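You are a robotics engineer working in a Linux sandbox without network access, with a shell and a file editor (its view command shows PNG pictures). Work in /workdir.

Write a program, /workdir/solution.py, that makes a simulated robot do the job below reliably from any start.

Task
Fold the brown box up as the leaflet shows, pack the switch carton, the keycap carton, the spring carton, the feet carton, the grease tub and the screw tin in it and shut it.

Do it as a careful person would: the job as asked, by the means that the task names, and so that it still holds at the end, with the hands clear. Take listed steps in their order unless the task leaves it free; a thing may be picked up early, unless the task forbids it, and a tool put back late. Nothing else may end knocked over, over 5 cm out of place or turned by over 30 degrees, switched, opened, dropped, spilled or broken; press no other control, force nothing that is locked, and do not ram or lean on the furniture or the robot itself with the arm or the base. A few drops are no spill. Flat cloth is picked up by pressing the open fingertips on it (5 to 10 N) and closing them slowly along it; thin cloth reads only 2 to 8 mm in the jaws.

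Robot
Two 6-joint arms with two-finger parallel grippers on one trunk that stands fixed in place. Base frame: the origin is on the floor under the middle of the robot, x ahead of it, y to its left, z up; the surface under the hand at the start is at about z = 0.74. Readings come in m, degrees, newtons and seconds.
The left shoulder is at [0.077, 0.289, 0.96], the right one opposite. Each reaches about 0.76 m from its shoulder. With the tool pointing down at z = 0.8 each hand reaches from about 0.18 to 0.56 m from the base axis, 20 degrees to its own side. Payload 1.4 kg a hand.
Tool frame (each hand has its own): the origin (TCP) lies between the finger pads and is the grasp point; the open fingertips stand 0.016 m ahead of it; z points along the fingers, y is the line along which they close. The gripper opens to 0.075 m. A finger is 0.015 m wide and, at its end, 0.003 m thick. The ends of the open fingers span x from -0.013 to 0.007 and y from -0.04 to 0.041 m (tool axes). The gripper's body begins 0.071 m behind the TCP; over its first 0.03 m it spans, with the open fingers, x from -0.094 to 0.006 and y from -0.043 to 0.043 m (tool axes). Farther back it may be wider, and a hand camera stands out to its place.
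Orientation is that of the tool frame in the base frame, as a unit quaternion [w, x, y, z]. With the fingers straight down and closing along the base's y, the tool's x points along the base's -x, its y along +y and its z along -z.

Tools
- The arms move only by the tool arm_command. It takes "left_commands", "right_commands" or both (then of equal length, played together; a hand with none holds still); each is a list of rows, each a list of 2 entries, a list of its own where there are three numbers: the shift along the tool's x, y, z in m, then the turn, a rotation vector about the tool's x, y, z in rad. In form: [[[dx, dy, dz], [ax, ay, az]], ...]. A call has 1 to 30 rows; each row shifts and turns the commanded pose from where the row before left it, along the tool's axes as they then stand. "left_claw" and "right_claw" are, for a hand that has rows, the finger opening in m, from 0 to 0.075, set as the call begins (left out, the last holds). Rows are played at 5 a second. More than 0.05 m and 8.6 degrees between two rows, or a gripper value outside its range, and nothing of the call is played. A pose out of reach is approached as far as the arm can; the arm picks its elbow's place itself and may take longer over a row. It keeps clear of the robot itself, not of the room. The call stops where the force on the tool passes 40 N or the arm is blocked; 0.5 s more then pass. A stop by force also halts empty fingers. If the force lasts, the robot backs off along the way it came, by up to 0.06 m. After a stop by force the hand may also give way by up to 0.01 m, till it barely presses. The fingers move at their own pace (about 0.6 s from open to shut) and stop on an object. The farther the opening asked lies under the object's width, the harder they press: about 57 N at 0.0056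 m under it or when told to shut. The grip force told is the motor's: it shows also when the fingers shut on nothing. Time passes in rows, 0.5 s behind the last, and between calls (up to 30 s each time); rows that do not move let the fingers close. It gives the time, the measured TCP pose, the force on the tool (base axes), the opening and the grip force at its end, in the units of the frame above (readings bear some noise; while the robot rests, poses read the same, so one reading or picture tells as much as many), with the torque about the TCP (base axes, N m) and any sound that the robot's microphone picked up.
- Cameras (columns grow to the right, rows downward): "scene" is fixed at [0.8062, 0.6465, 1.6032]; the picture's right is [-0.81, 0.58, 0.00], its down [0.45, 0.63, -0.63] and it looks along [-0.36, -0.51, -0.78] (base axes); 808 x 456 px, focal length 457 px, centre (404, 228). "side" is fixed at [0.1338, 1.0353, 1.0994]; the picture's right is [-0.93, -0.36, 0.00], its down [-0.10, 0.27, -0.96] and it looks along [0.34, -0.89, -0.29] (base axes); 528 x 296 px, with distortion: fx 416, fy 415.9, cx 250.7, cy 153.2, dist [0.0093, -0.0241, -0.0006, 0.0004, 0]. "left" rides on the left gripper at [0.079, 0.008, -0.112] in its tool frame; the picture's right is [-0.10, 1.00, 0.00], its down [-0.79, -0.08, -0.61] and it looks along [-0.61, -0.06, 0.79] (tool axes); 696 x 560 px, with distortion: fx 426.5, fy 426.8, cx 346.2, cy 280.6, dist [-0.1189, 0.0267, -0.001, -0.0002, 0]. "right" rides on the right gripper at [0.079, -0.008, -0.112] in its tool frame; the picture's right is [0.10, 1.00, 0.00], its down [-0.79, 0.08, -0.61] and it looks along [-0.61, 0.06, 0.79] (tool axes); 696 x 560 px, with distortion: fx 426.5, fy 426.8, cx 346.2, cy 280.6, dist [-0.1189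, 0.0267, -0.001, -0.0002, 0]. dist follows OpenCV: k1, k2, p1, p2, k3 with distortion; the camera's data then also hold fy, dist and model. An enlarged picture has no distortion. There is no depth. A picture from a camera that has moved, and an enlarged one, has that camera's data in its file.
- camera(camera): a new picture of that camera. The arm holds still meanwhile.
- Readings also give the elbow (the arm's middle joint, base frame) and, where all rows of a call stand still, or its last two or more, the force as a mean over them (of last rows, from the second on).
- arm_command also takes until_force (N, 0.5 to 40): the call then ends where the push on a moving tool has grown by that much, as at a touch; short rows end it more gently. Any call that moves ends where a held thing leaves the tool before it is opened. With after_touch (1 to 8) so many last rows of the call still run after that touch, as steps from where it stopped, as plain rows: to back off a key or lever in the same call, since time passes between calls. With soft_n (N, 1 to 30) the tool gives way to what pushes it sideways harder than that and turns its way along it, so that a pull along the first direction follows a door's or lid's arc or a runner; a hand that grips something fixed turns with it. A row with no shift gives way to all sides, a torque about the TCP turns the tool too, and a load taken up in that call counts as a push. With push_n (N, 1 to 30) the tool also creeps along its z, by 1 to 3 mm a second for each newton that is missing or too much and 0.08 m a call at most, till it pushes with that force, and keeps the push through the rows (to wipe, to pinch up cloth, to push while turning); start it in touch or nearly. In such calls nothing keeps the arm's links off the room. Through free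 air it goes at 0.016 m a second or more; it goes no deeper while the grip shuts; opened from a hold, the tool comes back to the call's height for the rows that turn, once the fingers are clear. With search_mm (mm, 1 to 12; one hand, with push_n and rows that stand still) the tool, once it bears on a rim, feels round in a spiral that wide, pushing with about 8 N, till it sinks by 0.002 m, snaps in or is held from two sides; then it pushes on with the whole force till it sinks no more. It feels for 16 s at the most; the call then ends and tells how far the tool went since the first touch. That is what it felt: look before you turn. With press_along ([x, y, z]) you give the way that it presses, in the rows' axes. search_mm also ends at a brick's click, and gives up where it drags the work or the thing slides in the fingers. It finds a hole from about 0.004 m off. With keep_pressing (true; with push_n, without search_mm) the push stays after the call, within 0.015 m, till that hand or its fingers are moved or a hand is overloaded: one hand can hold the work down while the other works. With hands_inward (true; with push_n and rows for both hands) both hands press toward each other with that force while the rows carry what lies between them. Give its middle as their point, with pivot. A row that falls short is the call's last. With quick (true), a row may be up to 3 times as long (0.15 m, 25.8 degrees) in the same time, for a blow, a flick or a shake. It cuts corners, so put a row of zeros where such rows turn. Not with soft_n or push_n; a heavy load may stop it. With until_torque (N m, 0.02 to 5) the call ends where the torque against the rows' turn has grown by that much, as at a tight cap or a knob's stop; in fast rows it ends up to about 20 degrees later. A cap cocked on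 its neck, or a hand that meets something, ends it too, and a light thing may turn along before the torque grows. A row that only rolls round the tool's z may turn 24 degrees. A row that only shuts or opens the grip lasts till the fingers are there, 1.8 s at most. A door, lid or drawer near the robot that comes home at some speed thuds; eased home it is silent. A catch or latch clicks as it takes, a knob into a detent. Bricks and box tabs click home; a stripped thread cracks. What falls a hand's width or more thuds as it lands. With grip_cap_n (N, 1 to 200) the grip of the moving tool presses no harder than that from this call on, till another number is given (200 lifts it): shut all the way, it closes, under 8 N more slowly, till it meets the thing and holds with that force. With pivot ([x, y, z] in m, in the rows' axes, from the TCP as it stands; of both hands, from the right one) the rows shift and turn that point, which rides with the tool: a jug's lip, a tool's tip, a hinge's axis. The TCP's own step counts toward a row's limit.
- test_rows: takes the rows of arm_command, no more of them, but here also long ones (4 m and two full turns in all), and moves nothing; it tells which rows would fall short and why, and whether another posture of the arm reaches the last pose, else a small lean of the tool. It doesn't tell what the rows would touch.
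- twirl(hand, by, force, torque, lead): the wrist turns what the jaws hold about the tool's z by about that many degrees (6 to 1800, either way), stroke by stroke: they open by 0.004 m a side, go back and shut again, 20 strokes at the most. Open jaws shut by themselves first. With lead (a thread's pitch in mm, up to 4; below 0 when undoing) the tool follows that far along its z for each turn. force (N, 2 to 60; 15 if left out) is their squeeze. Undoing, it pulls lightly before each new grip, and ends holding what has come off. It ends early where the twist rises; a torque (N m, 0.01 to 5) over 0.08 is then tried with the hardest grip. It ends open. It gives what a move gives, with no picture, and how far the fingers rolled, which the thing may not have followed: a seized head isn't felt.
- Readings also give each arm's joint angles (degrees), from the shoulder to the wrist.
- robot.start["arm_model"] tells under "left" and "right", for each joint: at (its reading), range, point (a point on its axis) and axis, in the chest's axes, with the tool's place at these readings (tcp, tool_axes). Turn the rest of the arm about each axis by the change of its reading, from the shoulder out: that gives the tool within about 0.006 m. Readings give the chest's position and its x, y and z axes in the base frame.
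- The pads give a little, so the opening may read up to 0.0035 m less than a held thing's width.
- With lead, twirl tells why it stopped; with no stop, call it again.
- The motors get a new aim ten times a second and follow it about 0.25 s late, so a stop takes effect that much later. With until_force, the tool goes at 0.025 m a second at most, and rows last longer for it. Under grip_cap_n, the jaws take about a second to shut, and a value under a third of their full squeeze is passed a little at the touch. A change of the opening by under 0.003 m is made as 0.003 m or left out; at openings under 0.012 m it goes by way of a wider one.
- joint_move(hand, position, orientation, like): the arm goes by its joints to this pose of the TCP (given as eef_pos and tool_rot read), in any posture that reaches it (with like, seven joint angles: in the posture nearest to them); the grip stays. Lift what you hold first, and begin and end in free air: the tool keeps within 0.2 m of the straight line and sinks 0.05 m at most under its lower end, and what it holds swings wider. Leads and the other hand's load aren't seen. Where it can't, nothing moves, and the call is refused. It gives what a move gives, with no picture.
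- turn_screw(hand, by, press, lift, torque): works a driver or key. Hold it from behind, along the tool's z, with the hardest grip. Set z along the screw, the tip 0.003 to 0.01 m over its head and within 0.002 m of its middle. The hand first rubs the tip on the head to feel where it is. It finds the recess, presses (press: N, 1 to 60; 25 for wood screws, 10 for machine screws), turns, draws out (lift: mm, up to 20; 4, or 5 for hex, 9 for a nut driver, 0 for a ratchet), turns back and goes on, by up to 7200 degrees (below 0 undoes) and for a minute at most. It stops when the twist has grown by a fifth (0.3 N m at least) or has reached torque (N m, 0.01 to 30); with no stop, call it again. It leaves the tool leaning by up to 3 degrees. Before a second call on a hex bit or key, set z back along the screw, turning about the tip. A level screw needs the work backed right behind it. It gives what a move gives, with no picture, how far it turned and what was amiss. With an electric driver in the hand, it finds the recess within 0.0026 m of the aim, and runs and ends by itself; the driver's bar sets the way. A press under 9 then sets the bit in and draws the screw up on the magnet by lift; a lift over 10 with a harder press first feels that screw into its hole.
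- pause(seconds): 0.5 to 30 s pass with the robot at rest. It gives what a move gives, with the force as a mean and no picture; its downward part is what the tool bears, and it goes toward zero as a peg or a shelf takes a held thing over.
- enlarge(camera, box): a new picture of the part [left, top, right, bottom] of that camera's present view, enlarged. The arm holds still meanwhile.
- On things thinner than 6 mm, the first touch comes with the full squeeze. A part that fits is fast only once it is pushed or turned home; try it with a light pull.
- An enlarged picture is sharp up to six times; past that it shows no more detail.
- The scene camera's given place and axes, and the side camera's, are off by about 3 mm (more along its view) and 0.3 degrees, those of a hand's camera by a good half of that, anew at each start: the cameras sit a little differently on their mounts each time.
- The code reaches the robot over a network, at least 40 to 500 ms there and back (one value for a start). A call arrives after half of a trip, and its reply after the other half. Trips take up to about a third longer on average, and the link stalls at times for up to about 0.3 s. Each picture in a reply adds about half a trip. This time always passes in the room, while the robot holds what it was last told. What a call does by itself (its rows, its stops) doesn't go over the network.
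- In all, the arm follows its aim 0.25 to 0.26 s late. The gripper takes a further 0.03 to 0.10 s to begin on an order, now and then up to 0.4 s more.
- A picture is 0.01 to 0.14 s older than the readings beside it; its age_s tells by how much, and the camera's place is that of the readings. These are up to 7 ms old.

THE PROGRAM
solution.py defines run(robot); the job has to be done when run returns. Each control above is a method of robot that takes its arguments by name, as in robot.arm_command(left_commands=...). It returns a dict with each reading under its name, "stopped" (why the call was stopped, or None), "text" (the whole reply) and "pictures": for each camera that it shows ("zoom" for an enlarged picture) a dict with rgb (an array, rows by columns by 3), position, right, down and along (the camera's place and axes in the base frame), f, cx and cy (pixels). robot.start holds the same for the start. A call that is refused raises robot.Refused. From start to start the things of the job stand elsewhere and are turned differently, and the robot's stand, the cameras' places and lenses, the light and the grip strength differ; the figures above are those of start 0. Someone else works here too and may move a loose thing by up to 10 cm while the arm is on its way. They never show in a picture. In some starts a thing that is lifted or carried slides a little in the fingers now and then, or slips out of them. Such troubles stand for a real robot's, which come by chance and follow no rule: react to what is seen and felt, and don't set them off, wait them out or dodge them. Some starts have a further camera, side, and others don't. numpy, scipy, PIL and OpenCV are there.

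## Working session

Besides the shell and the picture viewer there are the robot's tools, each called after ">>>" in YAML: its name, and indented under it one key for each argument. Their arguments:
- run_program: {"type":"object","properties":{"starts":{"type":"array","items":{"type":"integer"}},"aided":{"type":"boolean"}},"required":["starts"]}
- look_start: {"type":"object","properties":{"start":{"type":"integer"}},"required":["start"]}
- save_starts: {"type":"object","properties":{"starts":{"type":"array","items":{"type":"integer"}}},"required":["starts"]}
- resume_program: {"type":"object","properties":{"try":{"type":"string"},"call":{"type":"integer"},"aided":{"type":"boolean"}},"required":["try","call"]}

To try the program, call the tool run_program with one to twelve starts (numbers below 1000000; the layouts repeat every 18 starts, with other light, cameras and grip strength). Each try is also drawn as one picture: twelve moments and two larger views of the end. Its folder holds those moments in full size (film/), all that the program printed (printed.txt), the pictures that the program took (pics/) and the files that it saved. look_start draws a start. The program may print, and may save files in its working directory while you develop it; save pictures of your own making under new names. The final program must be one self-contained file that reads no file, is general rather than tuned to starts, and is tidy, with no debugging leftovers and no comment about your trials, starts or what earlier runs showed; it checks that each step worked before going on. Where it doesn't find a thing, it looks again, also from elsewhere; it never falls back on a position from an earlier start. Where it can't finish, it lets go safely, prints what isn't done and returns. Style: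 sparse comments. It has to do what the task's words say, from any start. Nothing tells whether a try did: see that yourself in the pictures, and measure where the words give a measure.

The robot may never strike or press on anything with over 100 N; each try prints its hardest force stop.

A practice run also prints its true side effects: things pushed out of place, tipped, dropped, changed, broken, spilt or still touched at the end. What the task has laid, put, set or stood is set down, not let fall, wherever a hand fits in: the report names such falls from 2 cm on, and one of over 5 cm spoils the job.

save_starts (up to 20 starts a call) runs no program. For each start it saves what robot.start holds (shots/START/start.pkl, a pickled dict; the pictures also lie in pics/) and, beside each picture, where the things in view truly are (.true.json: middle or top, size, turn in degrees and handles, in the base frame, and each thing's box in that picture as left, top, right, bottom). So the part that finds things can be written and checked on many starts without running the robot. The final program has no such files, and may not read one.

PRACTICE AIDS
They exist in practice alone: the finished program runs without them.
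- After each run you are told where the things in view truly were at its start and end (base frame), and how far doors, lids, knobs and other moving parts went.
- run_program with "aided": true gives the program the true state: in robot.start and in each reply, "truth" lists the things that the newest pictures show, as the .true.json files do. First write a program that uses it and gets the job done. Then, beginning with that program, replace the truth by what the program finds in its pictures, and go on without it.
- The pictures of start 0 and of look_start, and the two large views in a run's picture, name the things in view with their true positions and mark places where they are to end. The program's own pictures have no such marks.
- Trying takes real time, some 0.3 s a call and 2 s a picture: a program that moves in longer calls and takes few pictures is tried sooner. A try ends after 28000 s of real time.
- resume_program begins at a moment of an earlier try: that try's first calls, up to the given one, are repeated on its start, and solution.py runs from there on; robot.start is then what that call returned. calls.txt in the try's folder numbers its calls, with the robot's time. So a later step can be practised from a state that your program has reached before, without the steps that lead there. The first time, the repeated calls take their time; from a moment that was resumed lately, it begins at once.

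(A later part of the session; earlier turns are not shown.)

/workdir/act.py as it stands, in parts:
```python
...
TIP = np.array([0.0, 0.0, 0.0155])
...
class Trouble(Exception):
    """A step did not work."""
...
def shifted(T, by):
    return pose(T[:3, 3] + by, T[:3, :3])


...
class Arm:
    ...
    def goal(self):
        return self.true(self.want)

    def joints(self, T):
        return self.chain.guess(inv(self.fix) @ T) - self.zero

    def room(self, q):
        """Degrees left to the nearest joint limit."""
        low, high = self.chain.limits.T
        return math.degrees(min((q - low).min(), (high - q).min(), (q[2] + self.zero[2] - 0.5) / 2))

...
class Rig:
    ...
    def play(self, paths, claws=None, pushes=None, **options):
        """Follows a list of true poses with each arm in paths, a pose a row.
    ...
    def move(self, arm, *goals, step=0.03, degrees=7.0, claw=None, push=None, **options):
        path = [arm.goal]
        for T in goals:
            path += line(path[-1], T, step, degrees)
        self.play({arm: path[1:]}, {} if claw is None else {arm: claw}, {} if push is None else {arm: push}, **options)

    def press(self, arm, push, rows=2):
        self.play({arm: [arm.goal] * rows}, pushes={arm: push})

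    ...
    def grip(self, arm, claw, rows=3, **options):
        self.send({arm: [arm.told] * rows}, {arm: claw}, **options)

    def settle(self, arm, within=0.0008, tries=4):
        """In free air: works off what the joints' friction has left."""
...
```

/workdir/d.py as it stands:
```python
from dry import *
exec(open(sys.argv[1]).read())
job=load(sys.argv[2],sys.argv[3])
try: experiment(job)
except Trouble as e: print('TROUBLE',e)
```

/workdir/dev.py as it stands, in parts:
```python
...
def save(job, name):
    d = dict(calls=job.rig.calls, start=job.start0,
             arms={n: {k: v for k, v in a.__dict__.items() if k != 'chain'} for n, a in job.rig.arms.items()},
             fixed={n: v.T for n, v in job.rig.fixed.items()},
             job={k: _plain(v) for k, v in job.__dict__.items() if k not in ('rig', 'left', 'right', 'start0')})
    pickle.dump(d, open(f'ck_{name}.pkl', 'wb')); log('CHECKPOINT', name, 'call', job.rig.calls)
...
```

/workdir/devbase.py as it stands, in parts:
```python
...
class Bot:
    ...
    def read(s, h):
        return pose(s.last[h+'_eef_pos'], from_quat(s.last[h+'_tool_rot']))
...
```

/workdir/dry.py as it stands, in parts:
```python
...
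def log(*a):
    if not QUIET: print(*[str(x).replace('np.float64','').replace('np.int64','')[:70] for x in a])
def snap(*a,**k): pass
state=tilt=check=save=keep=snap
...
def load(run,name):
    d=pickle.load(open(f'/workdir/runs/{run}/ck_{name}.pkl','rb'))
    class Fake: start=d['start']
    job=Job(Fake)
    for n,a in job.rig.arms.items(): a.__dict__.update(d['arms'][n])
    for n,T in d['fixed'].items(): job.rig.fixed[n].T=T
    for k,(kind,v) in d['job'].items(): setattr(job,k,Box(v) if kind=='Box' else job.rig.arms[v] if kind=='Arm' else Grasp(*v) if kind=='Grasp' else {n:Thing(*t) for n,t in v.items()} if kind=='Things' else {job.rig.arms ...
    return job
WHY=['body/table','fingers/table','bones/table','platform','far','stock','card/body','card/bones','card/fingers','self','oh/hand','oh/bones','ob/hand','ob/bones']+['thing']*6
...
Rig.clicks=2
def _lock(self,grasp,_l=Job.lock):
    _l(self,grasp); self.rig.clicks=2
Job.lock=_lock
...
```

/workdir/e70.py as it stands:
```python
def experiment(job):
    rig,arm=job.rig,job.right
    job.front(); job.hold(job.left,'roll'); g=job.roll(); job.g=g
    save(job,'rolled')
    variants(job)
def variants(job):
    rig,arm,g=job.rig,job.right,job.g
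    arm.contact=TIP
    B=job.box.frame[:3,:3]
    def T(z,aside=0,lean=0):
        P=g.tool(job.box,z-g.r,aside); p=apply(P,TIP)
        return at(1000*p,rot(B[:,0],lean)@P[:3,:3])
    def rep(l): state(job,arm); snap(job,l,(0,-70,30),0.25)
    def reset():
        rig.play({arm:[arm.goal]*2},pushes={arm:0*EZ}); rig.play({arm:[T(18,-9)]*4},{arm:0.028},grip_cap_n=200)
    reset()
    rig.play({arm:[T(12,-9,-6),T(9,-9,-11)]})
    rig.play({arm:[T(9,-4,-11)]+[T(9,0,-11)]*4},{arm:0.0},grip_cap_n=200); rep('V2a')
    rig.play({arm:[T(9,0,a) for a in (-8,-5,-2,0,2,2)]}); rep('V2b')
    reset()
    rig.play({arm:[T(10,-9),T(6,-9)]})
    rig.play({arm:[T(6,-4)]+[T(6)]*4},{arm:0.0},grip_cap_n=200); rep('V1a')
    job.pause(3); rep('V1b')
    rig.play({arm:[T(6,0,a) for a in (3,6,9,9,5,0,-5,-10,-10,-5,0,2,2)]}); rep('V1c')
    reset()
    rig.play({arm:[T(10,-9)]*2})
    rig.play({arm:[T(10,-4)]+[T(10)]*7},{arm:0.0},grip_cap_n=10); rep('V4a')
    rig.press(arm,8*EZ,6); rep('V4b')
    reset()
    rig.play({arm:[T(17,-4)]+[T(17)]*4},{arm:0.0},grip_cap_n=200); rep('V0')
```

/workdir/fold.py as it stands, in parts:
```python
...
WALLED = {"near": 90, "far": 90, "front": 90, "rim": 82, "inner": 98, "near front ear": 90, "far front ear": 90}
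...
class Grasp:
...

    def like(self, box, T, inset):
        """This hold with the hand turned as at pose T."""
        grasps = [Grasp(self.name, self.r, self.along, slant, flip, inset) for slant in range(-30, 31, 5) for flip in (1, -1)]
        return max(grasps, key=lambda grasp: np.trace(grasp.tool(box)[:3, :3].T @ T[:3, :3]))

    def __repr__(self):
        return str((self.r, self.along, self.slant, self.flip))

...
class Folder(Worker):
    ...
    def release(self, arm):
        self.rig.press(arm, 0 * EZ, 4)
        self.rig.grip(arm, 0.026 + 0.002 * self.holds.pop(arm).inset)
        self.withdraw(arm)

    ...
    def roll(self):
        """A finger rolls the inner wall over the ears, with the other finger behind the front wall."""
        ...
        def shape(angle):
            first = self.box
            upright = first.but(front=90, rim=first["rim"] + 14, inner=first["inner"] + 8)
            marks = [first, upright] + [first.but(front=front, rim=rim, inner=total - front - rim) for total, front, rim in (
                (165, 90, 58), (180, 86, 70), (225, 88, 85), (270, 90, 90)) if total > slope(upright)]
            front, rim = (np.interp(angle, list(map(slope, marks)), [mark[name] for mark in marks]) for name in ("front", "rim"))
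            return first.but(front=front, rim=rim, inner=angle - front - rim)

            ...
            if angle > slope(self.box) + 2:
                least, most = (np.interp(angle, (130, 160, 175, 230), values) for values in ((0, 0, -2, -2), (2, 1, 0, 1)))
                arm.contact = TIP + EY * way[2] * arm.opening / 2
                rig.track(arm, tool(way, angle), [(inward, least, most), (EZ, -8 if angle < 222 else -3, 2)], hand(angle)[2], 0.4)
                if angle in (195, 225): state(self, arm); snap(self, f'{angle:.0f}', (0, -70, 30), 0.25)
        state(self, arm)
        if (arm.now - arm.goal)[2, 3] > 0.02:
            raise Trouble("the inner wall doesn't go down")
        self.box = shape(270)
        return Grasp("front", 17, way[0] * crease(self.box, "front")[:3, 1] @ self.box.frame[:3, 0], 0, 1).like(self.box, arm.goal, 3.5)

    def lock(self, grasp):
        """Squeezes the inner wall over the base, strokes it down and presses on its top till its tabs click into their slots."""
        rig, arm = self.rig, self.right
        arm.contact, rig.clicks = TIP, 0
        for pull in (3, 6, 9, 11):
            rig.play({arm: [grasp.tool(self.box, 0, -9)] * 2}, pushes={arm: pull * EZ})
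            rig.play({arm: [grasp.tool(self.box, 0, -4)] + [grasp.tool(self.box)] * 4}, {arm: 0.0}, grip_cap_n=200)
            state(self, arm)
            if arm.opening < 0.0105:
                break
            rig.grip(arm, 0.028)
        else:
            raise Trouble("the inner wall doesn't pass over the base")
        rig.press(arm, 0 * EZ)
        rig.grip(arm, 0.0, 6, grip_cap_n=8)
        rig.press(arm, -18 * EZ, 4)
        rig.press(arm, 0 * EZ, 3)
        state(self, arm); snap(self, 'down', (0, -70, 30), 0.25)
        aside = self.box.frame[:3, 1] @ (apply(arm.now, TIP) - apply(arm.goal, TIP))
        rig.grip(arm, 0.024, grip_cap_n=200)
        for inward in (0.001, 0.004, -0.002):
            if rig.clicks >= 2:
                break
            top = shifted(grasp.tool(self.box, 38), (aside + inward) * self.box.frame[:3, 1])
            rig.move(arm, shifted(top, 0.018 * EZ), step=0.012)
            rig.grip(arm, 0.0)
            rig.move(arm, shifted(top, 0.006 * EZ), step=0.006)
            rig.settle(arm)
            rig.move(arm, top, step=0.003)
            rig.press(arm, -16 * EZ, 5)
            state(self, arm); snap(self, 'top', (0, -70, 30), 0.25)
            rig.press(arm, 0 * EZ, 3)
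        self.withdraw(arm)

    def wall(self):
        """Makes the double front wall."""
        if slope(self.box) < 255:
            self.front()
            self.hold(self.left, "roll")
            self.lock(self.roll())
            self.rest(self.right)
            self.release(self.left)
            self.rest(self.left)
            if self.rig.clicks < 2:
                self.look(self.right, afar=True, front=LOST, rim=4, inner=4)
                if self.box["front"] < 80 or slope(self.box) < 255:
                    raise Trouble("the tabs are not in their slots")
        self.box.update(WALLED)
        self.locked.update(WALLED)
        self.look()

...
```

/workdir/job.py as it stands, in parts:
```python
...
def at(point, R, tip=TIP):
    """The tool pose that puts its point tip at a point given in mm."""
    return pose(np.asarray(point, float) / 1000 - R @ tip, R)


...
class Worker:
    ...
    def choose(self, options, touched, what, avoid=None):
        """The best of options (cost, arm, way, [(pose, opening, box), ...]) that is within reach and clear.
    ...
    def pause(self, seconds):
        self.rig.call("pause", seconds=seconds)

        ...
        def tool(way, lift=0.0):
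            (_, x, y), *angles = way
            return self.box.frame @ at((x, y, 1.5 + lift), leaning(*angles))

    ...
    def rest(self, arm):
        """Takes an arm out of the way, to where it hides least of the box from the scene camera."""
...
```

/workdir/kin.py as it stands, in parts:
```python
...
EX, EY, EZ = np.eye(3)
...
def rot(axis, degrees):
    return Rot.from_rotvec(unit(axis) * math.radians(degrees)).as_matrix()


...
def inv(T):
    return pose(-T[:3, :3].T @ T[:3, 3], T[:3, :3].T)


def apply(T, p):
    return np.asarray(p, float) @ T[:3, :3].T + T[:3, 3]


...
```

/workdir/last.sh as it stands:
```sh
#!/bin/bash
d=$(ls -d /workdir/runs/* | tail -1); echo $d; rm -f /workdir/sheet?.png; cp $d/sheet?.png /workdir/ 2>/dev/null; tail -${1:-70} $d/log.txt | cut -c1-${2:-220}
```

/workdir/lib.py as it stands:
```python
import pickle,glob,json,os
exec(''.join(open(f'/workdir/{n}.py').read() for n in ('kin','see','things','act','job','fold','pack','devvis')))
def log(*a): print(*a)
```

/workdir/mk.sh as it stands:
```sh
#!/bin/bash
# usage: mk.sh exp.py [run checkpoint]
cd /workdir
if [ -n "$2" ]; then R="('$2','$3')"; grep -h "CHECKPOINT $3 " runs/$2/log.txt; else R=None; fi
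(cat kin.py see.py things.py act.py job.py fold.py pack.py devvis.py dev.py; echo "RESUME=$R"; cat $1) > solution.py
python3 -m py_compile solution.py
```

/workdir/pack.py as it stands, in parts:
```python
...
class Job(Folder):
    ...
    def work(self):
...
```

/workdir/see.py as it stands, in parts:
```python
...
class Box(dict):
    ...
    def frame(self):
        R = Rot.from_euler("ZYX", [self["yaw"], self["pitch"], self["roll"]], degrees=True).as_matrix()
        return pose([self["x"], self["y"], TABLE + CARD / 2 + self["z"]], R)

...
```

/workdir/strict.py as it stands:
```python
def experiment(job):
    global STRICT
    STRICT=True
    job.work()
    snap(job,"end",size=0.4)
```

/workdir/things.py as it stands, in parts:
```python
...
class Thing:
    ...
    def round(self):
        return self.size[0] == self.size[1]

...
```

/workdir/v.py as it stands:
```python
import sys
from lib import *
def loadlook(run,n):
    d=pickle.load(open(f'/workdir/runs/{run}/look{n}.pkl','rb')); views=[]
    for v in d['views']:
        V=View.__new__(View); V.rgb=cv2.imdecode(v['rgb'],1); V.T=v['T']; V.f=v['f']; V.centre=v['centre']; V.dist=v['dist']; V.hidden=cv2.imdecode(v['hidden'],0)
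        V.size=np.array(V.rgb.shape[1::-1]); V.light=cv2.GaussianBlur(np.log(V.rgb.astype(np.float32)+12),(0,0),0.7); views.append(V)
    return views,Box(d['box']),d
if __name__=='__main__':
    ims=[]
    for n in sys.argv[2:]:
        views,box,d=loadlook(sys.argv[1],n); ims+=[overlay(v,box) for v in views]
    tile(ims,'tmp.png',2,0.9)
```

```bash
cd /workdir && ./last.sh 150 170 | sed -n '/^\[2\]/,$p' | sed 's/np.float64//g; s/np.int64//g; s/nbe=[0-9]* //; s/nfe=.*//' | head -40
```

```text
[2] 225 | x 0.4046 y 0.1156 yaw 1.7 z 0.741 tilt 0 inner=47 rim=89 front=89 near=92 
     right tip [-13.4 -54.   24.4] lag [1.6 0.4 3.9] push [ 0.   0.1 -1. ] F [ 0.6 -0.6  3.6] open 29.3 grip 4.2
CHECKPOINT rolled call 371
   TEXT 373 stopped in row 2 (right hand): the held thing left the tool; the commanded pose is now the measured one
Traceback (most recent call last):
  File "solution.py", line 2423, in run
    experiment(job)
    ~~~~~~~~~~^^^^^
  File "solution.py", line 2463, in experiment
    variants(job)
    ~~~~~~~~^^^^^
  File "solution.py", line 2475, in variants
    rig.play({arm:[T(12,-9,-6),T(9,-9,-11)]})
    ~~~~~~~~^^^^^^^^^^^^^^^^^^^^^^^^^^^^^^^^^
  File "solution.py", line 975, in play
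    plans = {arm: arm.plan(path) for arm, path in paths.items()}
                  ~~~~~~~~^^^^^^
  File "solution.py", line 850, in plan
    raise Trouble(f"the {self.name} hand can't reach {np.round(T[:3, 3], 3)}")
<run_path>.Trouble: the right hand can't reach [0.38  0.048 0.766]
```

```bash
cd /workdir && cat > t52.py <<'E'
from dry import *
job=load('067_start9','rolled'); arm=job.right; g=job.g; B=job.box.frame[:3,:3]; print(g, np.degrees(arm.chain.limits).T)
for sl in (-20,-10,0,10,20):
  g.slant=sl; out=[]
  for lean in (0,-4,-8,-12):
    P=g.tool(job.box,9-g.r,0); T=at(1000*apply(P,TIP),rot(B[:,0],lean)@P[:3,:3]); out.append(round(arm.room(arm.joints(T)),1))
  print(sl,out,np.degrees(arm.joints(T)).round())
E
python3 t52.py
```

```text
(17, np.float64(-15.000000000000002), 0, -1) [[-148.  -88.    2.  -88.    2. -118.]
 [ 173.  118.  175.   88.  178.  118.]]
-20 [-7.4, -7.4, -8.9, -10.9] [42. 89. 13. 99. 85. 42.]
-10 [1.9, -7.4, -7.4, -7.4] [44. 87. 13. 94. 91. 44.]
0 [14.7, 10.9, 6.0, -2.5] [47. 80. 23. 83. 98. 46.]
10 [22.6, 19.6, 16.3, 12.3] [ 49.  65.  52.  62. 105.  47.]
20 [28.8, 26.2, 23.4, 20.3] [ 52.  57.  68.  48. 112.  48.]
```

```bash
cd /workdir && python3 - <<'E'
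s=open('e70.py').read()
s='def experiment(job):\n    job.g.slant=10\n    variants(job)\n'+s[s.index('def variants'):]
open('e70.py','w').write(s)
E
./mk.sh e70.py 067_start9 rolled
```

```text
CHECKPOINT rolled call 371
```

>>> resume_program:
  try: "067_start9"
  call: 371
  aided: true

```text
start 9: the program ran to its end; ended at 820 s after 28 calls; force stops 0; side effects: parcel front is still touched; parcel inner is still touched; parcel left side is still touched; picture: runs/068_start9/film.png
truly, at the start (base frame, m): brown box middle [0.442, 0.219, 0.741], turned 29.0 degrees; switch carton middle [0.405, -0.07, 0.762], turned -97.0 degrees; brown box inside top [0.441, 0.22, 0.743], turned 29.0 degrees; keycap carton middle [0.49, -0.16, 0.763], turned -97.0 degrees; spring carton middle [0.594, -0.091, 0.761], turned -97.0 degrees; feet carton middle [0.396, -0.149, 0.761], turned -97.0 degrees; grease tub middle [0.499, -0.081, 0.762], turned -97.0 degrees; screw tin middle [0.584, -0.171, 0.761], turned -97.0 degrees; brown box left side middle [0.331, 0.156, 0.741], turned to 0.0 degrees (shut 90.0, open 0.0); brown box left front ear middle [0.384, 0.062, 0.741], turned to -0.0 degrees (shut 90.0, open 0.0); brown box left back ear middle [0.278, 0.249, 0.741], turned to 0.0 degrees (shut 90.0, open 0.0); brown box front wall middle [0.495, 0.125, 0.741], turned to -0.0 degrees (shut 90.0, open 0.0); brown box back wall middle [0.389, 0.313, 0.741], turned to -0.0 degrees (shut 90.0, open 0.0); brown box wall top middle [0.51, 0.099, 0.741], turned to -0.0 degrees (shut 90.0, open 0.0); brown box inner wall middle [0.525, 0.073, 0.741], turned to -0.0 degrees (shut 90.0, open 0.0); brown box left lid wing middle [0.234, 0.348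, 0.741], turned to 0.0 degrees (shut 90.0, open 0.0)
truly, at the end (base frame, m): brown box middle [0.408, 0.115, 0.744], turned 1.0 degrees; switch carton middle [0.405, -0.07, 0.762], turned -97.0 degrees; brown box inside top [0.408, 0.117, 0.745], turned 1.0 degrees; keycap carton middle [0.49, -0.16, 0.763], turned -97.0 degrees; spring carton middle [0.594, -0.091, 0.761], turned -97.0 degrees; feet carton middle [0.396, -0.149, 0.761], turned -97.0 degrees; grease tub middle [0.499, -0.081, 0.762], turned -97.0 degrees; screw tin middle [0.584, -0.171, 0.761], turned -97.0 degrees; brown box inner wall middle [0.409, 0.04, 0.771], turned to 110.2 degrees (shut 90.0, open 0.0); brown box front wall middle [0.409, 0.033, 0.769], turned to 89.9 degrees (shut 90.0, open 0.0); brown box wall top middle [0.409, 0.036, 0.796], turned to 69.8 degrees (shut 90.0, open 0.0); brown box left back ear middle [0.335, 0.193, 0.771], turned to 89.0 degrees (shut 90.0, open 0.0); brown box left front ear middle [0.337, 0.036, 0.767], turned to 89.6 degrees (shut 90.0, open 0.0); brown box left side middle [0.307, 0.114, 0.77], turned to 91.4 degrees (shut 90.0, open 0.0); brown box right front ear middle [0.481, 0.037, 0.769], turned to 89.6 degrees (shut 90.0, open 0.0); brown box back wall middle [0.406, 0.224, 0.745], turned to -1.5 degrees (shut 90.0, open 0.0)
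truly, parts that move: brown box left side turns from 90 (shut) to 0 (open) degrees: 0 at the start, 0 to 92 on the way, 91.4 at the end; brown box left front ear turns from 90 (shut) to 0 (open) degrees: -0 at the start, -0 to 90.1 on the way, 89.6 at the end; brown box left back ear turns from 90 (shut) to 0 (open) degrees: 0 at the start, 0 to 89.1 on the way, 89 at the end; brown box front wall turns from 90 (shut) to 0 (open) degrees: -0 at the start, -0.2 to 90.5 on the way, 89.9 at the end; brown box back wall turns from 90 (shut) to 0 (open) degrees: -0 at the start, -1.5 to 8.9 on the way, -1.5 at the end; brown box wall top turns from 90 (shut) to 0 (open) degrees: -0 at the start, -1 to 96.5 on the way, 69.8 at the end; brown box inner wall turns from 90 (shut) to 0 (open) degrees: -0 at the start, -0 to 119.6 on the way, 110.2 at the end; brown box left lid wing turns from 90 (shut) to 0 (open) degrees: 0 at the start, 0 to 0.3 on the way, 0.3 at the end
```

```bash
cd /workdir && ./last.sh 150 170 | sed 's/np.float64//g; s/np.int64//g; s/nbe=[0-9]* //; s/nfe=.*//' | head -40
```

```text
/workdir/runs/068_start9
   TEXT 373 stopped in row 2 (right hand): the held thing left the tool; the commanded pose is now the measured one
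   TEXT 375 right hand out of reach, approached as far as the arm can: row 2 (row 2: the arm would meet the other arm; short by 0.004 m and 5.0 degrees)
     right tip [ -8.1 -76.8  25.8] lag [ 5.5  1.2 16.7] push [0. 0. 0.] F [-1.7 -2.5  2.2] open 9.4 grip 56.1
[0] V2a | x 0.4075 y 0.1195 yaw 2.7 z 0.742 tilt 0 rim=69 inner=111 front=90 near=92 
     right tip [ -7.3 -79.7  27.1] lag [ 6.3 -1.7 18. ] push [0. 0. 0.] F [3.1 3.5 6.3] open 9.4 grip 55.5
[1] V2b | x 0.4101 y 0.1161 yaw 0.3 z 0.744 tilt 1 rim=59 inner=120 front=90 near=92 
     right tip [ -9.8 -79.4  15.9] lag [ 3.2 -1.4  9.8] push [0. 0. 0.] F [2.3 3.1 3.5] open 9.4 grip 53.8
[2] V1a | x 0.4087 y 0.1168 yaw 0.5 z 0.743 tilt 1 inner=110 front=90 rim=70 
     right tip [-10.3 -80.2  15.8] lag [ 2.8 -2.2  9.6] push [0. 0. 0.] F [2.2 3.3 2.2] open 9.0 grip 53.0
[3] V1b | x 0.4085 y 0.1159 yaw 0.5 z 0.743 tilt 1 inner=110 front=90 rim=70 
     right tip [-10.9 -79.8  16.3] lag [ 2.2 -1.8 10.2] push [0. 0. 0.] F [1.8 4.9 2.8] open 9.4 grip 54.4
[4] V1c | x 0.4081 y 0.1160 yaw -0.0 z 0.744 tilt 1 inner=109 front=90 rim=71 
     right tip [-13.4 -80.2  11.8] lag [ 0.4 -2.2  1.7] push [0. 0. 0.] F [0.7 2.1 0.3] open 10.5 grip 10.6
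[5] V4a | x 0.4074 y 0.1157 yaw 0.7 z 0.743 tilt 1 front=90 inner=109 rim=70 
     right tip [-11.8 -84.5  17.3] lag [ 2.  -6.5  7.2] push [0. 0. 8.] F [-0.5 -1.5 -4.7] open 10.5 grip 10.5
[6] V4b | x 0.4091 y 0.1106 yaw 0.7 z 0.746 tilt 1 front=90 inner=109 rim=69 
     right tip [-12.1 -81.4  23.3] lag [ 2.9 -3.4  6.3] push [0. 0. 0.] F [2.9 3.1 1.5] open 9.0 grip 56.1
[7] V0 | x 0.4080 y 0.1150 yaw 0.6 z 0.744 tilt 1 inner=110 front=90 rim=70 
```

```bash
cd /workdir && cat > t52.py <<'E'
from dry import *
job=load('067_start9','rolled'); arm=job.right; g=job.g; B=job.box.frame[:3,:3]
for al in (-15,0,15):
 for sl in (0,5,10):
  g.slant=sl; g.along=al; out=[]
  for lean in (0,-6,-8,-11):
    P=g.tool(job.box,9-g.r,-9); T=at(1000*apply(P,TIP),rot(B[:,0],lean)@P[:3,:3]); 
    gap=job.gap(arm,arm.joints(T),0.028,touched=list(WALLED)+['base','table'])
    out.append(f'{arm.room(arm.joints(T)):.0f}/{1000*gap:.0f}:{WHY[job.why]}')
  print(al,sl,out,(1000*apply(inv(job.box.frame)@T,TIP)).round())
E
python3 t52.py
```

```text
-15 0 ['13/12:oh/hand', '6/-2:oh/hand', '3/-7:oh/hand', '-7/-12:oh/hand'] [-15. -69.   9.]
-15 5 ['17/10:oh/hand', '12/-4:ob/hand', '9/-10:ob/hand', '5/-20:ob/hand'] [-14. -69.   9.]
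-15 10 ['21/4:ob/bones', '16/-9:ob/bones', '14/-16:ob/hand', '11/-27:ob/hand'] [-14. -69.   9.]
0 0 ['9/12:oh/hand', '-1/-2:oh/hand', '-7/-4:oh/hand', '-7/-5:oh/hand'] [  0. -69.   9.]
0 5 ['14/10:oh/hand', '8/-2:oh/hand', '5/-6:oh/hand', '-2/-10:oh/hand'] [  1. -69.   9.]
0 10 ['19/10:oh/hand', '13/-5:ob/hand', '11/-12:ob/hand', '7/-22:ob/hand'] [  1. -69.   9.]
15 0 ['4/13:oh/hand', '-7/4:oh/hand', '-7/3:oh/hand', '-7/1:oh/hand'] [ 15. -69.   9.]
15 5 ['11/10:oh/hand', '2/-3:oh/hand', '-3/-7:oh/hand', '-7/-7:oh/hand'] [ 16. -69.   9.]
15 10 ['16/10:oh/hand', '10/-1:oh/hand', '7/-4:ob/hand', '2/-12:ob/hand'] [ 16. -69.   9.]
```

```bash
cd /workdir && python3 - <<'E'
s=open('fold.py').read()
a=s.index('        self.box = shape(270)\n'); b=s.index('        rig.press(arm, 0 * EZ)\n        rig.grip(arm, 0.0, 6, grip_cap_n=8)')
s=s[:a]+'''        self.box = shape(270)
        arm.contact = TIP
        upright = at(1000 * apply(self.box.frame, (way[0] / 1000, -0.078, 0.018)), arm.goal[:3, :3])
        rig.play({arm: [shifted(upright, 0.005 * inward)] + [upright] * 3}, {arm: 0.0}, {arm: 0 * EZ}, grip_cap_n=200)

    def lock(self):
        """Works the inner wall over the base, strokes it down and presses on its top till its tabs click into their slots."""
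        rig, arm, B = self.rig, self.right, self.box.frame
        along, flip = 1000 * apply(inv(B), arm.goal[:3, 3])[0], np.sign(arm.goal[:3, 1] @ B[:3, 1])

        def tool(slant, inward=0.0, height=12.0, lean=0.0):
            return B @ at((along, inward - 78, height), rot(EX, lean) @ rot(EY, slant) @ frame(-EZ, flip * EY))

        options = [(0.3 * abs(slant) + lean, arm, (slant, lean), [(tool(slant, 8, 12, lean), 0.028, self.box), (tool(slant, 0, 70), 0, self.box)])
                   for slant in range(-30, 11, 5) for lean in (-11, -8, -5)]
        slant, lean = self.choose(options, list(WALLED) + ["base", "table"], "the front wall")[1]
        rig.clicks = 0
        for _ in range(4):
            # Jaws that shut at a tilt lift the inner wall as they right themselves.
            rig.move(arm, tool(slant, 7, 14), tool(slant, 8, 12, lean), degrees=4, claw=0.028, push=-2 * EZ)
            rig.play({arm: [tool(slant, 4, 12, lean)] + [tool(slant, 0, 12, lean)] * 4}, {arm: 0.0})
            state(self, arm)
            rig.move(arm, tool(slant), degrees=3)
            state(self, arm); snap(self, 'in', (0, -70, 30), 0.25)
            if arm.opening < 0.0099:
                break
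        else:
            raise Trouble("the inner wall doesn't pass over the base")
'''+s[b:]
s=s.replace('''        rig.press(arm, 0 * EZ)
        rig.grip(arm, 0.0, 6, grip_cap_n=8)''','''        rig.grip(arm, 0.0, 6, grip_cap_n=8)''')
s=s.replace('''        aside = self.box.frame[:3, 1] @ (apply(arm.now, TIP) - apply(arm.goal, TIP))
        rig.grip(arm, 0.024, grip_cap_n=200)
        for inward in (0.001, 0.004, -0.002):
            if rig.clicks >= 2:
                break
            top = shifted(grasp.tool(self.box, 38), (aside + inward) * self.box.frame[:3, 1])
            rig.move(arm, shifted(top, 0.018 * EZ), step=0.012)
            rig.grip(arm, 0.0)
            rig.move(arm, shifted(top, 0.006 * EZ), step=0.006)
            rig.settle(arm)
            rig.move(arm, top, step=0.003)
''','''        middle = 1000 * apply(inv(B) @ arm.now, TIP)[1] + 78
        rig.grip(arm, 0.024, grip_cap_n=200)
        for inward in middle + np.array([1, 4, -2]):
            if rig.clicks >= 2:
                break
            rig.move(arm, tool(slant, inward, 72), step=0.012)
            rig.grip(arm, 0.0)
            rig.move(arm, tool(slant, inward, 63), step=0.006)
            rig.settle(arm)
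            rig.move(arm, tool(slant, inward, 56), step=0.003)
''')
s=s.replace('''            self.lock(self.roll())
            self.rest(self.right)
            self.release(self.left)
            self.rest(self.left)
''','''            self.roll()
            self.release(self.left)
            self.rest(self.left)
            self.lock()
            self.rest(self.right)
''')
a=s.index('    def like(self'); b=s.index('    def __repr__')
s=s[:a]+s[b:]
open('fold.py','w').write(s)
s=open('dry.py').read()
s=s.replace("def _lock(self,grasp,_l=Job.lock):\n    _l(self,grasp)","def _lock(self,_l=Job.lock):\n    _l(self)")
open('dry.py','w').write(s)
E
cat > e71.py <<'E'
def experiment(job):
    job.last=6; job.work()
E
grep -n "Job.look\|def _look" -A12 t36.py | head -40; python3 d.py e71.py 063_start9 2 2>&1 | grep -v route | head -30
```

```text
15:Job.look=look
16-_carry=Job.carry
17-def carry(self,arm,place):
18-    b=self.box; _carry(self,arm,place)
19-    if self.box is not b and sys._getframe(1).f_code.co_name!='side':
20-        b=self.box; self.box=b.but(x=b['x']+0.003*rng.normal(),y=b['y']+0.003*rng.normal(),yaw=b['yaw']+1.2*rng.normal())
21-Job.carry=carry
22-_back=Job.back
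23-def back(self):
24-    _back(self); self.box.update(back=36+rng.uniform(-5,5),lid=32+rng.uniform(-5,5))
25-Job.back=back
26-_tuck=Job.tuck
27-def tuck(self):
choose the near panel left ((33, -42, 20, -1), (11.347394 -4.7 of 8
choose the inner panel right ((30, 20, 30, -1), 20, [{'x': 0.385, 'y' 1.5 of 224
choose the inner wall right (-15, 0, 1) -6.3 of 11
choose the front wall right (-10, -11) -14.4 of 20
choose the front panel right ((22, 0, 20, -1), 0, [{'x': 0.39, 'y': 0 -5.5 of 11
choose the tuck panel left ((24, 25, -30, 1), 17, [{'x': 0.39, 'y': 3.2 of 144
choose the near wing panel left ((36, (-62.0), (90.0 11.0 of 60
choose the far wing panel left ((36, (62.0), (-75.0 -2.1 of 108
choose the tuck panel left ((24, 25, -30, 1), 0, [{'x': 0.42, 'y':  0.3 of 195
```

```bash
cd /workdir && sed -i 's/back=36+rng.uniform(-5,5),lid=32+rng.uniform(-5,5)/back=32+rng.uniform(-7,7),lid=27+rng.uniform(-7,7)/' t36.py; ./mk.sh strict.py 063_start9 2
```

```text
CHECKPOINT 2 call 253
```

>>> resume_program:
  try: "063_start9"
  call: 253
  aided: true

```text
start 9: the program ran to its end; ended at 835 s after 152 calls; force stops 0; side effects: parcel front is still touched; parcel roll is still touched; parcel inner is still touched; picture: runs/069_start9/film.png
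truly, at the start (base frame, m): brown box middle [0.442, 0.219, 0.741], turned 29.0 degrees; switch carton middle [0.405, -0.07, 0.762], turned -97.0 degrees; brown box inside top [0.441, 0.22, 0.743], turned 29.0 degrees; keycap carton middle [0.49, -0.16, 0.763], turned -97.0 degrees; spring carton middle [0.594, -0.091, 0.761], turned -97.0 degrees; feet carton middle [0.396, -0.149, 0.761], turned -97.0 degrees; grease tub middle [0.499, -0.081, 0.762], turned -97.0 degrees; screw tin middle [0.584, -0.171, 0.761], turned -97.0 degrees; brown box left side middle [0.331, 0.156, 0.741], turned to 0.0 degrees (shut 90.0, open 0.0); brown box left front ear middle [0.384, 0.062, 0.741], turned to -0.0 degrees (shut 90.0, open 0.0); brown box left back ear middle [0.278, 0.249, 0.741], turned to 0.0 degrees (shut 90.0, open 0.0); brown box front wall middle [0.495, 0.125, 0.741], turned to -0.0 degrees (shut 90.0, open 0.0); brown box back wall middle [0.389, 0.313, 0.741], turned to -0.0 degrees (shut 90.0, open 0.0); brown box wall top middle [0.51, 0.099, 0.741], turned to -0.0 degrees (shut 90.0, open 0.0); brown box inner wall middle [0.525, 0.073, 0.741], turned to -0.0 degrees (shut 90.0, open 0.0); brown box left lid wing middle [0.234, 0.348, 0.741], turned to 0.0 degrees (shut 90.0, open 0.0)
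truly, at the end (base frame, m): brown box middle [0.419, 0.132, 0.741], turned 3.0 degrees; switch carton middle [0.405, -0.07, 0.762], turned -97.0 degrees; brown box inside top [0.419, 0.134, 0.743], turned 3.0 degrees; keycap carton middle [0.49, -0.16, 0.763], turned -97.0 degrees; spring carton middle [0.594, -0.091, 0.761], turned -97.0 degrees; feet carton middle [0.396, -0.149, 0.761], turned -97.0 degrees; grease tub middle [0.499, -0.081, 0.762], turned -97.0 degrees; screw tin middle [0.584, -0.171, 0.761], turned -97.0 degrees; brown box wall top middle [0.423, 0.055, 0.796], turned to 65.9 degrees (shut 90.0, open 0.0); brown box inner wall middle [0.422, 0.075, 0.778], turned to 72.2 degrees (shut 90.0, open 0.0); brown box front wall middle [0.423, 0.051, 0.768], turned to 90.4 degrees (shut 90.0, open 0.0); brown box left front ear middle [0.35, 0.051, 0.769], turned to 90.0 degrees (shut 90.0, open 0.0); brown box right front ear middle [0.496, 0.058, 0.769], turned to 90.0 degrees (shut 90.0, open 0.0); brown box left side middle [0.317, 0.128, 0.768], turned to 88.2 degrees (shut 90.0, open 0.0); brown box right side middle [0.521, 0.137, 0.768], turned to 88.9 degrees (shut 90.0, open 0.0); brown box left back ear middle [0.343, 0.208, 0.769], turned to 88.8 degrees (shut 90.0, open 0.0)
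truly, parts that move: brown box left side turns from 90 (shut) to 0 (open) degrees: 0 at the start, 0 to 92 on the way, 88.2 at the end; brown box left front ear turns from 90 (shut) to 0 (open) degrees: -0 at the start, -0 to 90.9 on the way, 90 at the end; brown box left back ear turns from 90 (shut) to 0 (open) degrees: 0 at the start, 0 to 89.1 on the way, 88.8 at the end; brown box front wall turns from 90 (shut) to 0 (open) degrees: -0 at the start, -0.2 to 90.5 on the way, 90.4 at the end; brown box back wall turns from 90 (shut) to 0 (open) degrees: -0 at the start, -0.6 to 9.2 on the way, -0.1 at the end; brown box wall top turns from 90 (shut) to 0 (open) degrees: -0 at the start, -0.1 to 97.3 on the way, 65.9 at the end; brown box inner wall turns from 90 (shut) to 0 (open) degrees: -0 at the start, -0 to 114.6 on the way, 72.2 at the end; brown box left lid wing turns from 90 (shut) to 0 (open) degrees: 0 at the start, 0 to 0.3 on the way, 0.3 at the end
Trouble raising the lid: the box doesn't look as expected.
FAILED
```

```bash
cd /workdir && cat > tl.sh <<'E'
#!/bin/bash
# tl.sh from-regex lines cols : newest log, compact
./last.sh 2000 400 | sed -n "/$1/,\$p" | sed -E 's/np\.(float|int)64//g; s/ [nf][bf]e=(8[89]|9[01])//g; s/\[\{.*\) ([-0-9.]+ of)/ \1/; s/ +/ /g; s/ tilt 0//; s/ push \[ ?-?0\. -?0\. -?0\. ?\]//' | grep -v -E '^ ?(File|~|\^|experiment|job.work|step\(\)|Traceback)' | cut -c1-${3:-170} | head -${2:-50}
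E
chmod +x tl.sh; ./tl.sh '^\[2\]' 70
```

```text
[2] 225 | x 0.4040 y 0.1150 yaw 1.6 z 0.741 inner=41 rim=95 front=89 near=92
 right tip [-16. -52.9 22.5] lag [-1. 1.7 1.9] push [-0. -0.1 -0.5] F [-1.7 -2. 1.2] open 30.8 grip 2.0
choose the front wall right (-10, -11) -14.2 of 20
 right tip [-10. -67.9 25.3] lag [ 5. 10.1 13.3] push [ 0. 0. -2.] F [0.5 0.2 7.3] open 9.0 grip 55.8
 right tip [-12.8 -72.8 13.4] lag [2.2 5.2 1.4] push [ 0. 0. -2.] F [-0.4 1.6 3. ] open 8.2 grip 56.0
[3] in | x 0.4057 y 0.1224 yaw 1.6 z 0.743 tilt 1 inner=115 front=90 rim=65 near=88 far=88
 right tip [-14.7 -75.9 15.6] lag [0.3 2.1 3.6] F [ 1.4 0.6 -1.3] open 9.4 grip 10.5
[4] down | x 0.4034 y 0.1195 yaw 1.6 z 0.744 tilt 1 inner=102 front=90 rim=78 near=89 far=89
 TEXT 390 heard: click, click
 right tip [-14.8 -74.2 52. ] lag [ 0.2 0.7 -4. ] push [ 0. 0. -16.] F [ 1.1 2.5 14.1] open 0.0 grip 41.1
[5] top | x 0.4037 y 0.1191 yaw 1.7 z 0.742 rim=81 inner=98 front=90 near=89 far=89
look 395 0.54/231 err -12.1 -0.9 -0.9 
CHECKPOINT 3 call 395
choose the front panel right ((22, 0, 20, -1), 0, [{'x': 0.39, 'y': 0 -5.5 of 11
look 398 0.66/146 0.63/56 [-0.6 0.3 0.6] err -11.9 0.1 -1.0 front=90/90
 right tip [ 6.1 -70.7 51.4] lag [ 6.1 7.2 29.4] F [-3.5 -2.1 10.7] open 4.7 grip 55.8
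astray {'back': 10, 'lid': 10, 'tuck': 10}
look 404 0.28/142 err -24.0 -21.3 -0.2 rim=82/66 inner=98/72 back=-21/? lid=3/? tuck=-4/?
TROUBLE raising the lid the box doesn't look as expected
[6] trouble | x 0.4193 y 0.1323 yaw 2.7 z 0.741 rim=66 inner=72 front=90 near=88 far=89
 left tip [-117. 343. 94.9] lag [1.2 2.7 4.7] F [ 0.3 0.4 -0.7] open 26.1 grip 0.1
 right tip [ 6.6 -60.2 49. ] lag [ 6.6 17.7 19.1] push [ 0. -0.6 -1.9] F [-1.4 2. 9. ] open 4.7 grip 55.7
 self.look(roll=3, pitch=2, z=0.004, back=3, lid=3, tuck=3)
 raise Trouble("the box doesn't look as expected")
<run_path>.Trouble: the box doesn't look as expected
```

```bash
cd /workdir && grep -E "^ *(38[6-9]|39[0-9]|40[0-4])\b" runs/069_start9/calls.txt | cut -c1-170; python3 v.py 069_start9 395 398 404
```

```text
386 807.3 s arm_command
387 808.3 s arm_command
388 809.4 s arm_command
389 810.7 s arm_command
390 812.3 s arm_command
391 812.5 s enlarge
392 813.9 s arm_command
393 815.3 s arm_command
394 819.1 s arm_command
395 819.3 s enlarge
396 823.9 s arm_command
397 824.1 s enlarge
398 824.4 s camera
399 826.0 s arm_command
400 827.7 s arm_command
401 829.0 s arm_command
402 830.4 s arm_command
403 833.0 s arm_command
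404 833.1 s enlarge
```

View /workdir/tmp.png

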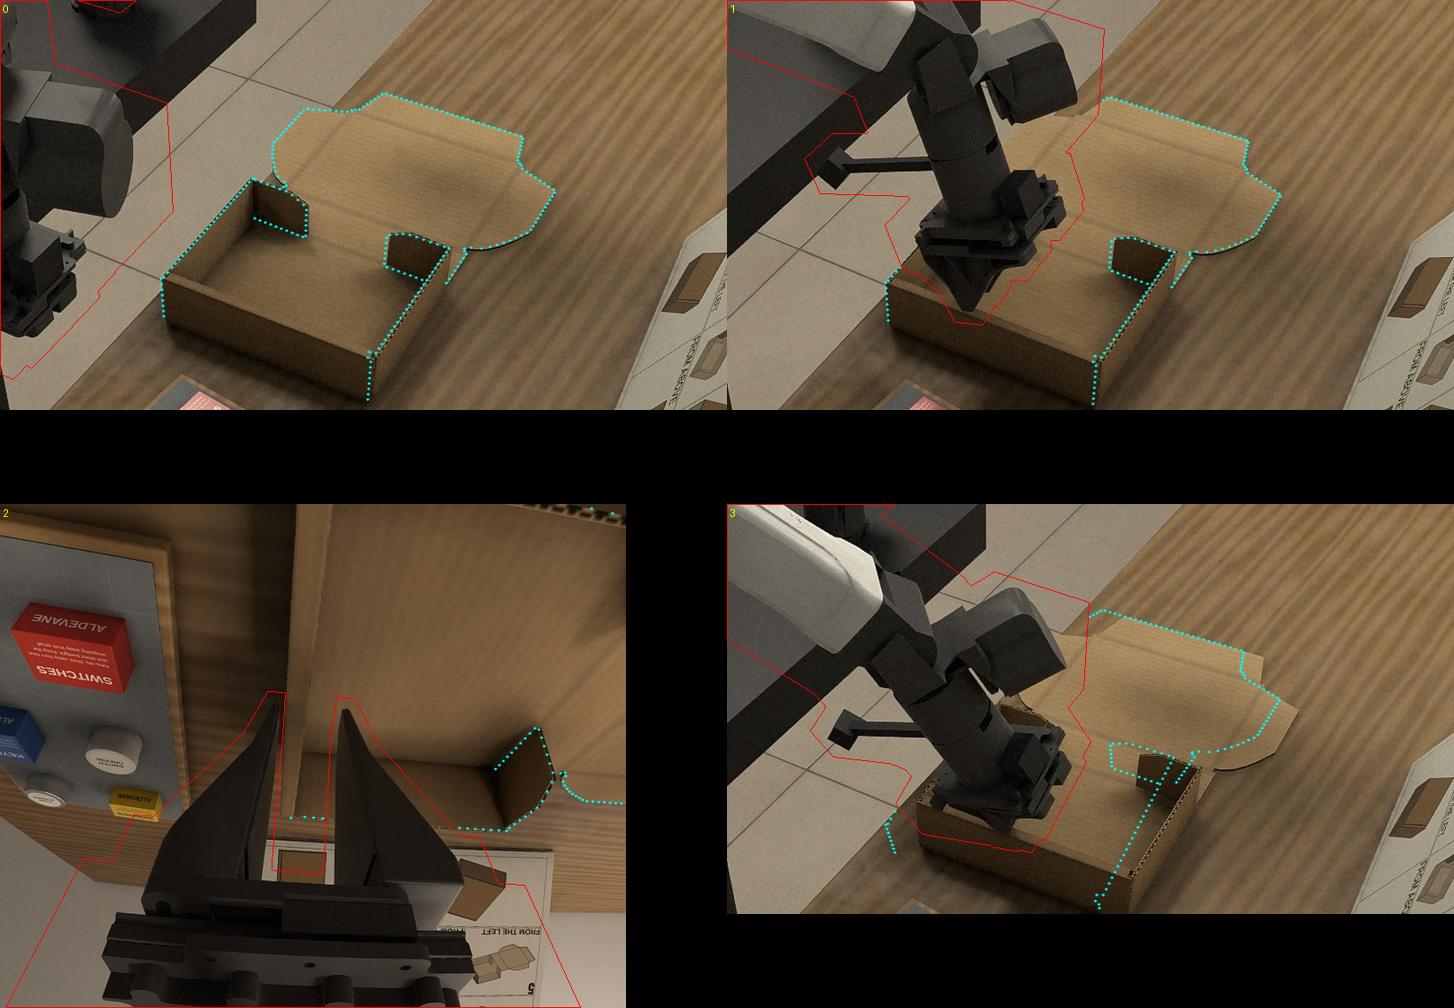

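```bash
cd /workdir && cat > e72.py <<'E'
def experiment(job):
    for i in range(12):
        snap(job,f'{job.rig.reply["clock"] if job.rig.reply else 0}',(-60,-70,30),0.12)
        job.pause(0.7)
E
./mk.sh e72.py 069_start9 3
```

```text
CHECKPOINT 3 call 395
```

>>> resume_program:
  try: "069_start9"
  call: 393
  aided: true

```text
start 9: the program ran to its end; ended at 835 s after 24 calls; force stops 0; side effects: none; picture: runs/070_start9/film.png
truly, at the start (base frame, m): brown box middle [0.442, 0.219, 0.741], turned 29.0 degrees; switch carton middle [0.405, -0.07, 0.762], turned -97.0 degrees; brown box inside top [0.441, 0.22, 0.743], turned 29.0 degrees; keycap carton middle [0.49, -0.16, 0.763], turned -97.0 degrees; spring carton middle [0.594, -0.091, 0.761], turned -97.0 degrees; feet carton middle [0.396, -0.149, 0.761], turned -97.0 degrees; grease tub middle [0.499, -0.081, 0.762], turned -97.0 degrees; screw tin middle [0.584, -0.171, 0.761], turned -97.0 degrees; brown box left side middle [0.331, 0.156, 0.741], turned to 0.0 degrees (shut 90.0, open 0.0); brown box left front ear middle [0.384, 0.062, 0.741], turned to -0.0 degrees (shut 90.0, open 0.0); brown box left back ear middle [0.278, 0.249, 0.741], turned to 0.0 degrees (shut 90.0, open 0.0); brown box front wall middle [0.495, 0.125, 0.741], turned to -0.0 degrees (shut 90.0, open 0.0); brown box back wall middle [0.389, 0.313, 0.741], turned to -0.0 degrees (shut 90.0, open 0.0); brown box wall top middle [0.51, 0.099, 0.741], turned to -0.0 degrees (shut 90.0, open 0.0); brown box inner wall middle [0.525, 0.073, 0.741], turned to -0.0 degrees (shut 90.0, open 0.0); brown box left lid wing middle [0.234, 0.348, 0.741], turned to 0.0 degrees (shut 90.0, open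 0.0)
truly, at the end (base frame, m): brown box middle [0.404, 0.119, 0.742], turned 1.0 degrees; switch carton middle [0.405, -0.07, 0.762], turned -97.0 degrees; brown box inside top [0.404, 0.121, 0.743], turned 1.0 degrees; keycap carton middle [0.49, -0.16, 0.763], turned -97.0 degrees; spring carton middle [0.594, -0.091, 0.761], turned -97.0 degrees; feet carton middle [0.396, -0.149, 0.761], turned -97.0 degrees; grease tub middle [0.499, -0.081, 0.762], turned -97.0 degrees; screw tin middle [0.584, -0.171, 0.761], turned -97.0 degrees; brown box wall top middle [0.406, 0.041, 0.795], turned to 81.0 degrees (shut 90.0, open 0.0); brown box inner wall middle [0.406, 0.044, 0.77], turned to 98.1 degrees (shut 90.0, open 0.0); brown box front wall middle [0.406, 0.037, 0.768], turned to 89.5 degrees (shut 90.0, open 0.0); brown box left front ear middle [0.333, 0.039, 0.769], turned to 89.6 degrees (shut 90.0, open 0.0); brown box right front ear middle [0.478, 0.043, 0.769], turned to 89.6 degrees (shut 90.0, open 0.0); brown box left side middle [0.302, 0.116, 0.768], turned to 88.8 degrees (shut 90.0, open 0.0); brown box right side middle [0.506, 0.122, 0.768], turned to 88.8 degrees (shut 90.0, open 0.0); brown box left back ear middle [0.329, 0.196, 0.769], turned to 88.9 degrees (shut 90.0, open 0.0)
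truly, parts that move: brown box left side turns from 90 (shut) to 0 (open) degrees: 0 at the start, 0 to 92 on the way, 88.8 at the end; brown box left front ear turns from 90 (shut) to 0 (open) degrees: -0 at the start, -0 to 90.9 on the way, 89.6 at the end; brown box left back ear turns from 90 (shut) to 0 (open) degrees: 0 at the start, 0 to 89.1 on the way, 88.9 at the end; brown box front wall turns from 90 (shut) to 0 (open) degrees: -0 at the start, -0.2 to 90.5 on the way, 89.5 at the end; brown box back wall turns from 90 (shut) to 0 (open) degrees: -0 at the start, -0.6 to 9.2 on the way, 0.1 at the end; brown box wall top turns from 90 (shut) to 0 (open) degrees: -0 at the start, -0.1 to 97.3 on the way, 81 at the end; brown box inner wall turns from 90 (shut) to 0 (open) degrees: -0 at the start, -0 to 114.6 on the way, 98.1 at the end; brown box left lid wing turns from 90 (shut) to 0 (open) degrees: 0 at the start, 0 to 0.3 on the way, 0.3 at the end
```

```bash
cd /workdir && ./tl.sh '^\[0\]' 30; grep -h "" runs/070_start9/log.txt | head -0; python3 - <<'E'
import pickle
d=pickle.load(open('/workdir/runs/069_start9/look395.pkl','rb'))
for t in d['truth']:
    if 'wall' in t['name']: print({k:v for k,v in t.items() if k not in ('box',)})
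E
```

```text
[0] 0 | x 0.4037 y 0.1191 yaw 1.7 z 0.742 rim=81 inner=98 front=90 near=89 far=89
[1] 817.0 | x 0.4037 y 0.1191 yaw 1.7 z 0.742 rim=81 inner=98 front=90 near=89 far=89
[2] 818.6 | x 0.4037 y 0.1191 yaw 1.7 z 0.742 rim=81 inner=98 front=90 near=89 far=89
[3] 820.2 | x 0.4037 y 0.1191 yaw 1.7 z 0.742 rim=81 inner=98 front=90 near=89 far=89
[4] 821.8 | x 0.4037 y 0.1191 yaw 1.7 z 0.742 rim=81 inner=98 front=90 near=89 far=89
[5] 823.4 | x 0.4037 y 0.1191 yaw 1.7 z 0.742 rim=81 inner=98 front=90 near=89 far=89
[6] 825.0 | x 0.4037 y 0.1191 yaw 1.7 z 0.742 rim=81 inner=98 front=90 near=89 far=89
[7] 826.6 | x 0.4037 y 0.1191 yaw 1.7 z 0.742 rim=81 inner=98 front=90 near=89 far=89
[8] 828.2 | x 0.4037 y 0.1191 yaw 1.7 z 0.742 rim=81 inner=98 front=90 near=89 far=89
[9] 829.8 | x 0.4037 y 0.1191 yaw 1.7 z 0.742 rim=81 inner=98 front=90 near=89 far=89
[10] 831.4 | x 0.4037 y 0.1191 yaw 1.7 z 0.742 rim=81 inner=98 front=90 near=89 far=89
[11] 833.0 | x 0.4037 y 0.1191 yaw 1.7 z 0.742 rim=81 inner=98 front=90 near=89 far=89
{'name': 'brown box wall top', 'centre': [0.406, 0.041, 0.795], 'moves': 'turns', 'axis': [-1.0, -0.03, 0.0], 'pivot': [0.406, 0.037, 0.794], 'now': 81.0, 'shut_open': [90.0, 0.0]}
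{'name': 'brown box back wall', 'centre': [0.401, 0.227, 0.742], 'moves': 'turns', 'axis': [1.0, 0.03, 0.0], 'pivot': [0.402, 0.201, 0.742], 'now': -0.1, 'shut_open': [90.0, 0.0]}
```

```bash
cd /workdir && python3 - <<'E'
import pickle,cv2,numpy as np
from PIL import Image
for n in (398,404):
    d=pickle.load(open(f'/workdir/runs/069_start9/look{n}.pkl','rb'))
    print(n,[(t['name'][10:],t.get('now')) for t in d['truth'] if 'wall' in t['name']])
im=lambda n,i: cv2.imdecode(pickle.load(open(f'/workdir/runs/069_start9/look{n}.pkl','rb'))['views'][i]['rgb'],1)
a=im(395,0)[240:456,160:500]; b=im(398,0)[240:456,160:500]; c=im(398,1)[0:400,230:480]
r=lambda x,h: cv2.resize(x,None,fx=h/x.shape[0],fy=h/x.shape[0],interpolation=cv2.INTER_CUBIC)
o=np.hstack([r(a,380),r(b,380),r(c,380)])
Image.fromarray(np.clip(o*1.7,0,255).astype(np.uint8)).save('tmp.png')
E
ls runs/069_start9 | head -20; grep -n "TEXT" runs/069_start9/log.txt
```

```text
398 [('wall top', 81.0), ('inner wall', 98.1), ('front wall', 89.5)]
404 [('wall top', 66.0), ('inner wall', 72.5), ('front wall', 90.4)]
calls.txt
ck_3.pkl
film
film.png
log.txt
look256.pkl
look267.pkl
look269.pkl
look272.pkl
look314.pkl
look323.pkl
look326.pkl
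look395.pkl
look398.pkl
look404.pkl
pics
printed.txt
sheet0.png
shot0.jpg
shot1.jpg
30:   TEXT 390 heard: click, click
```

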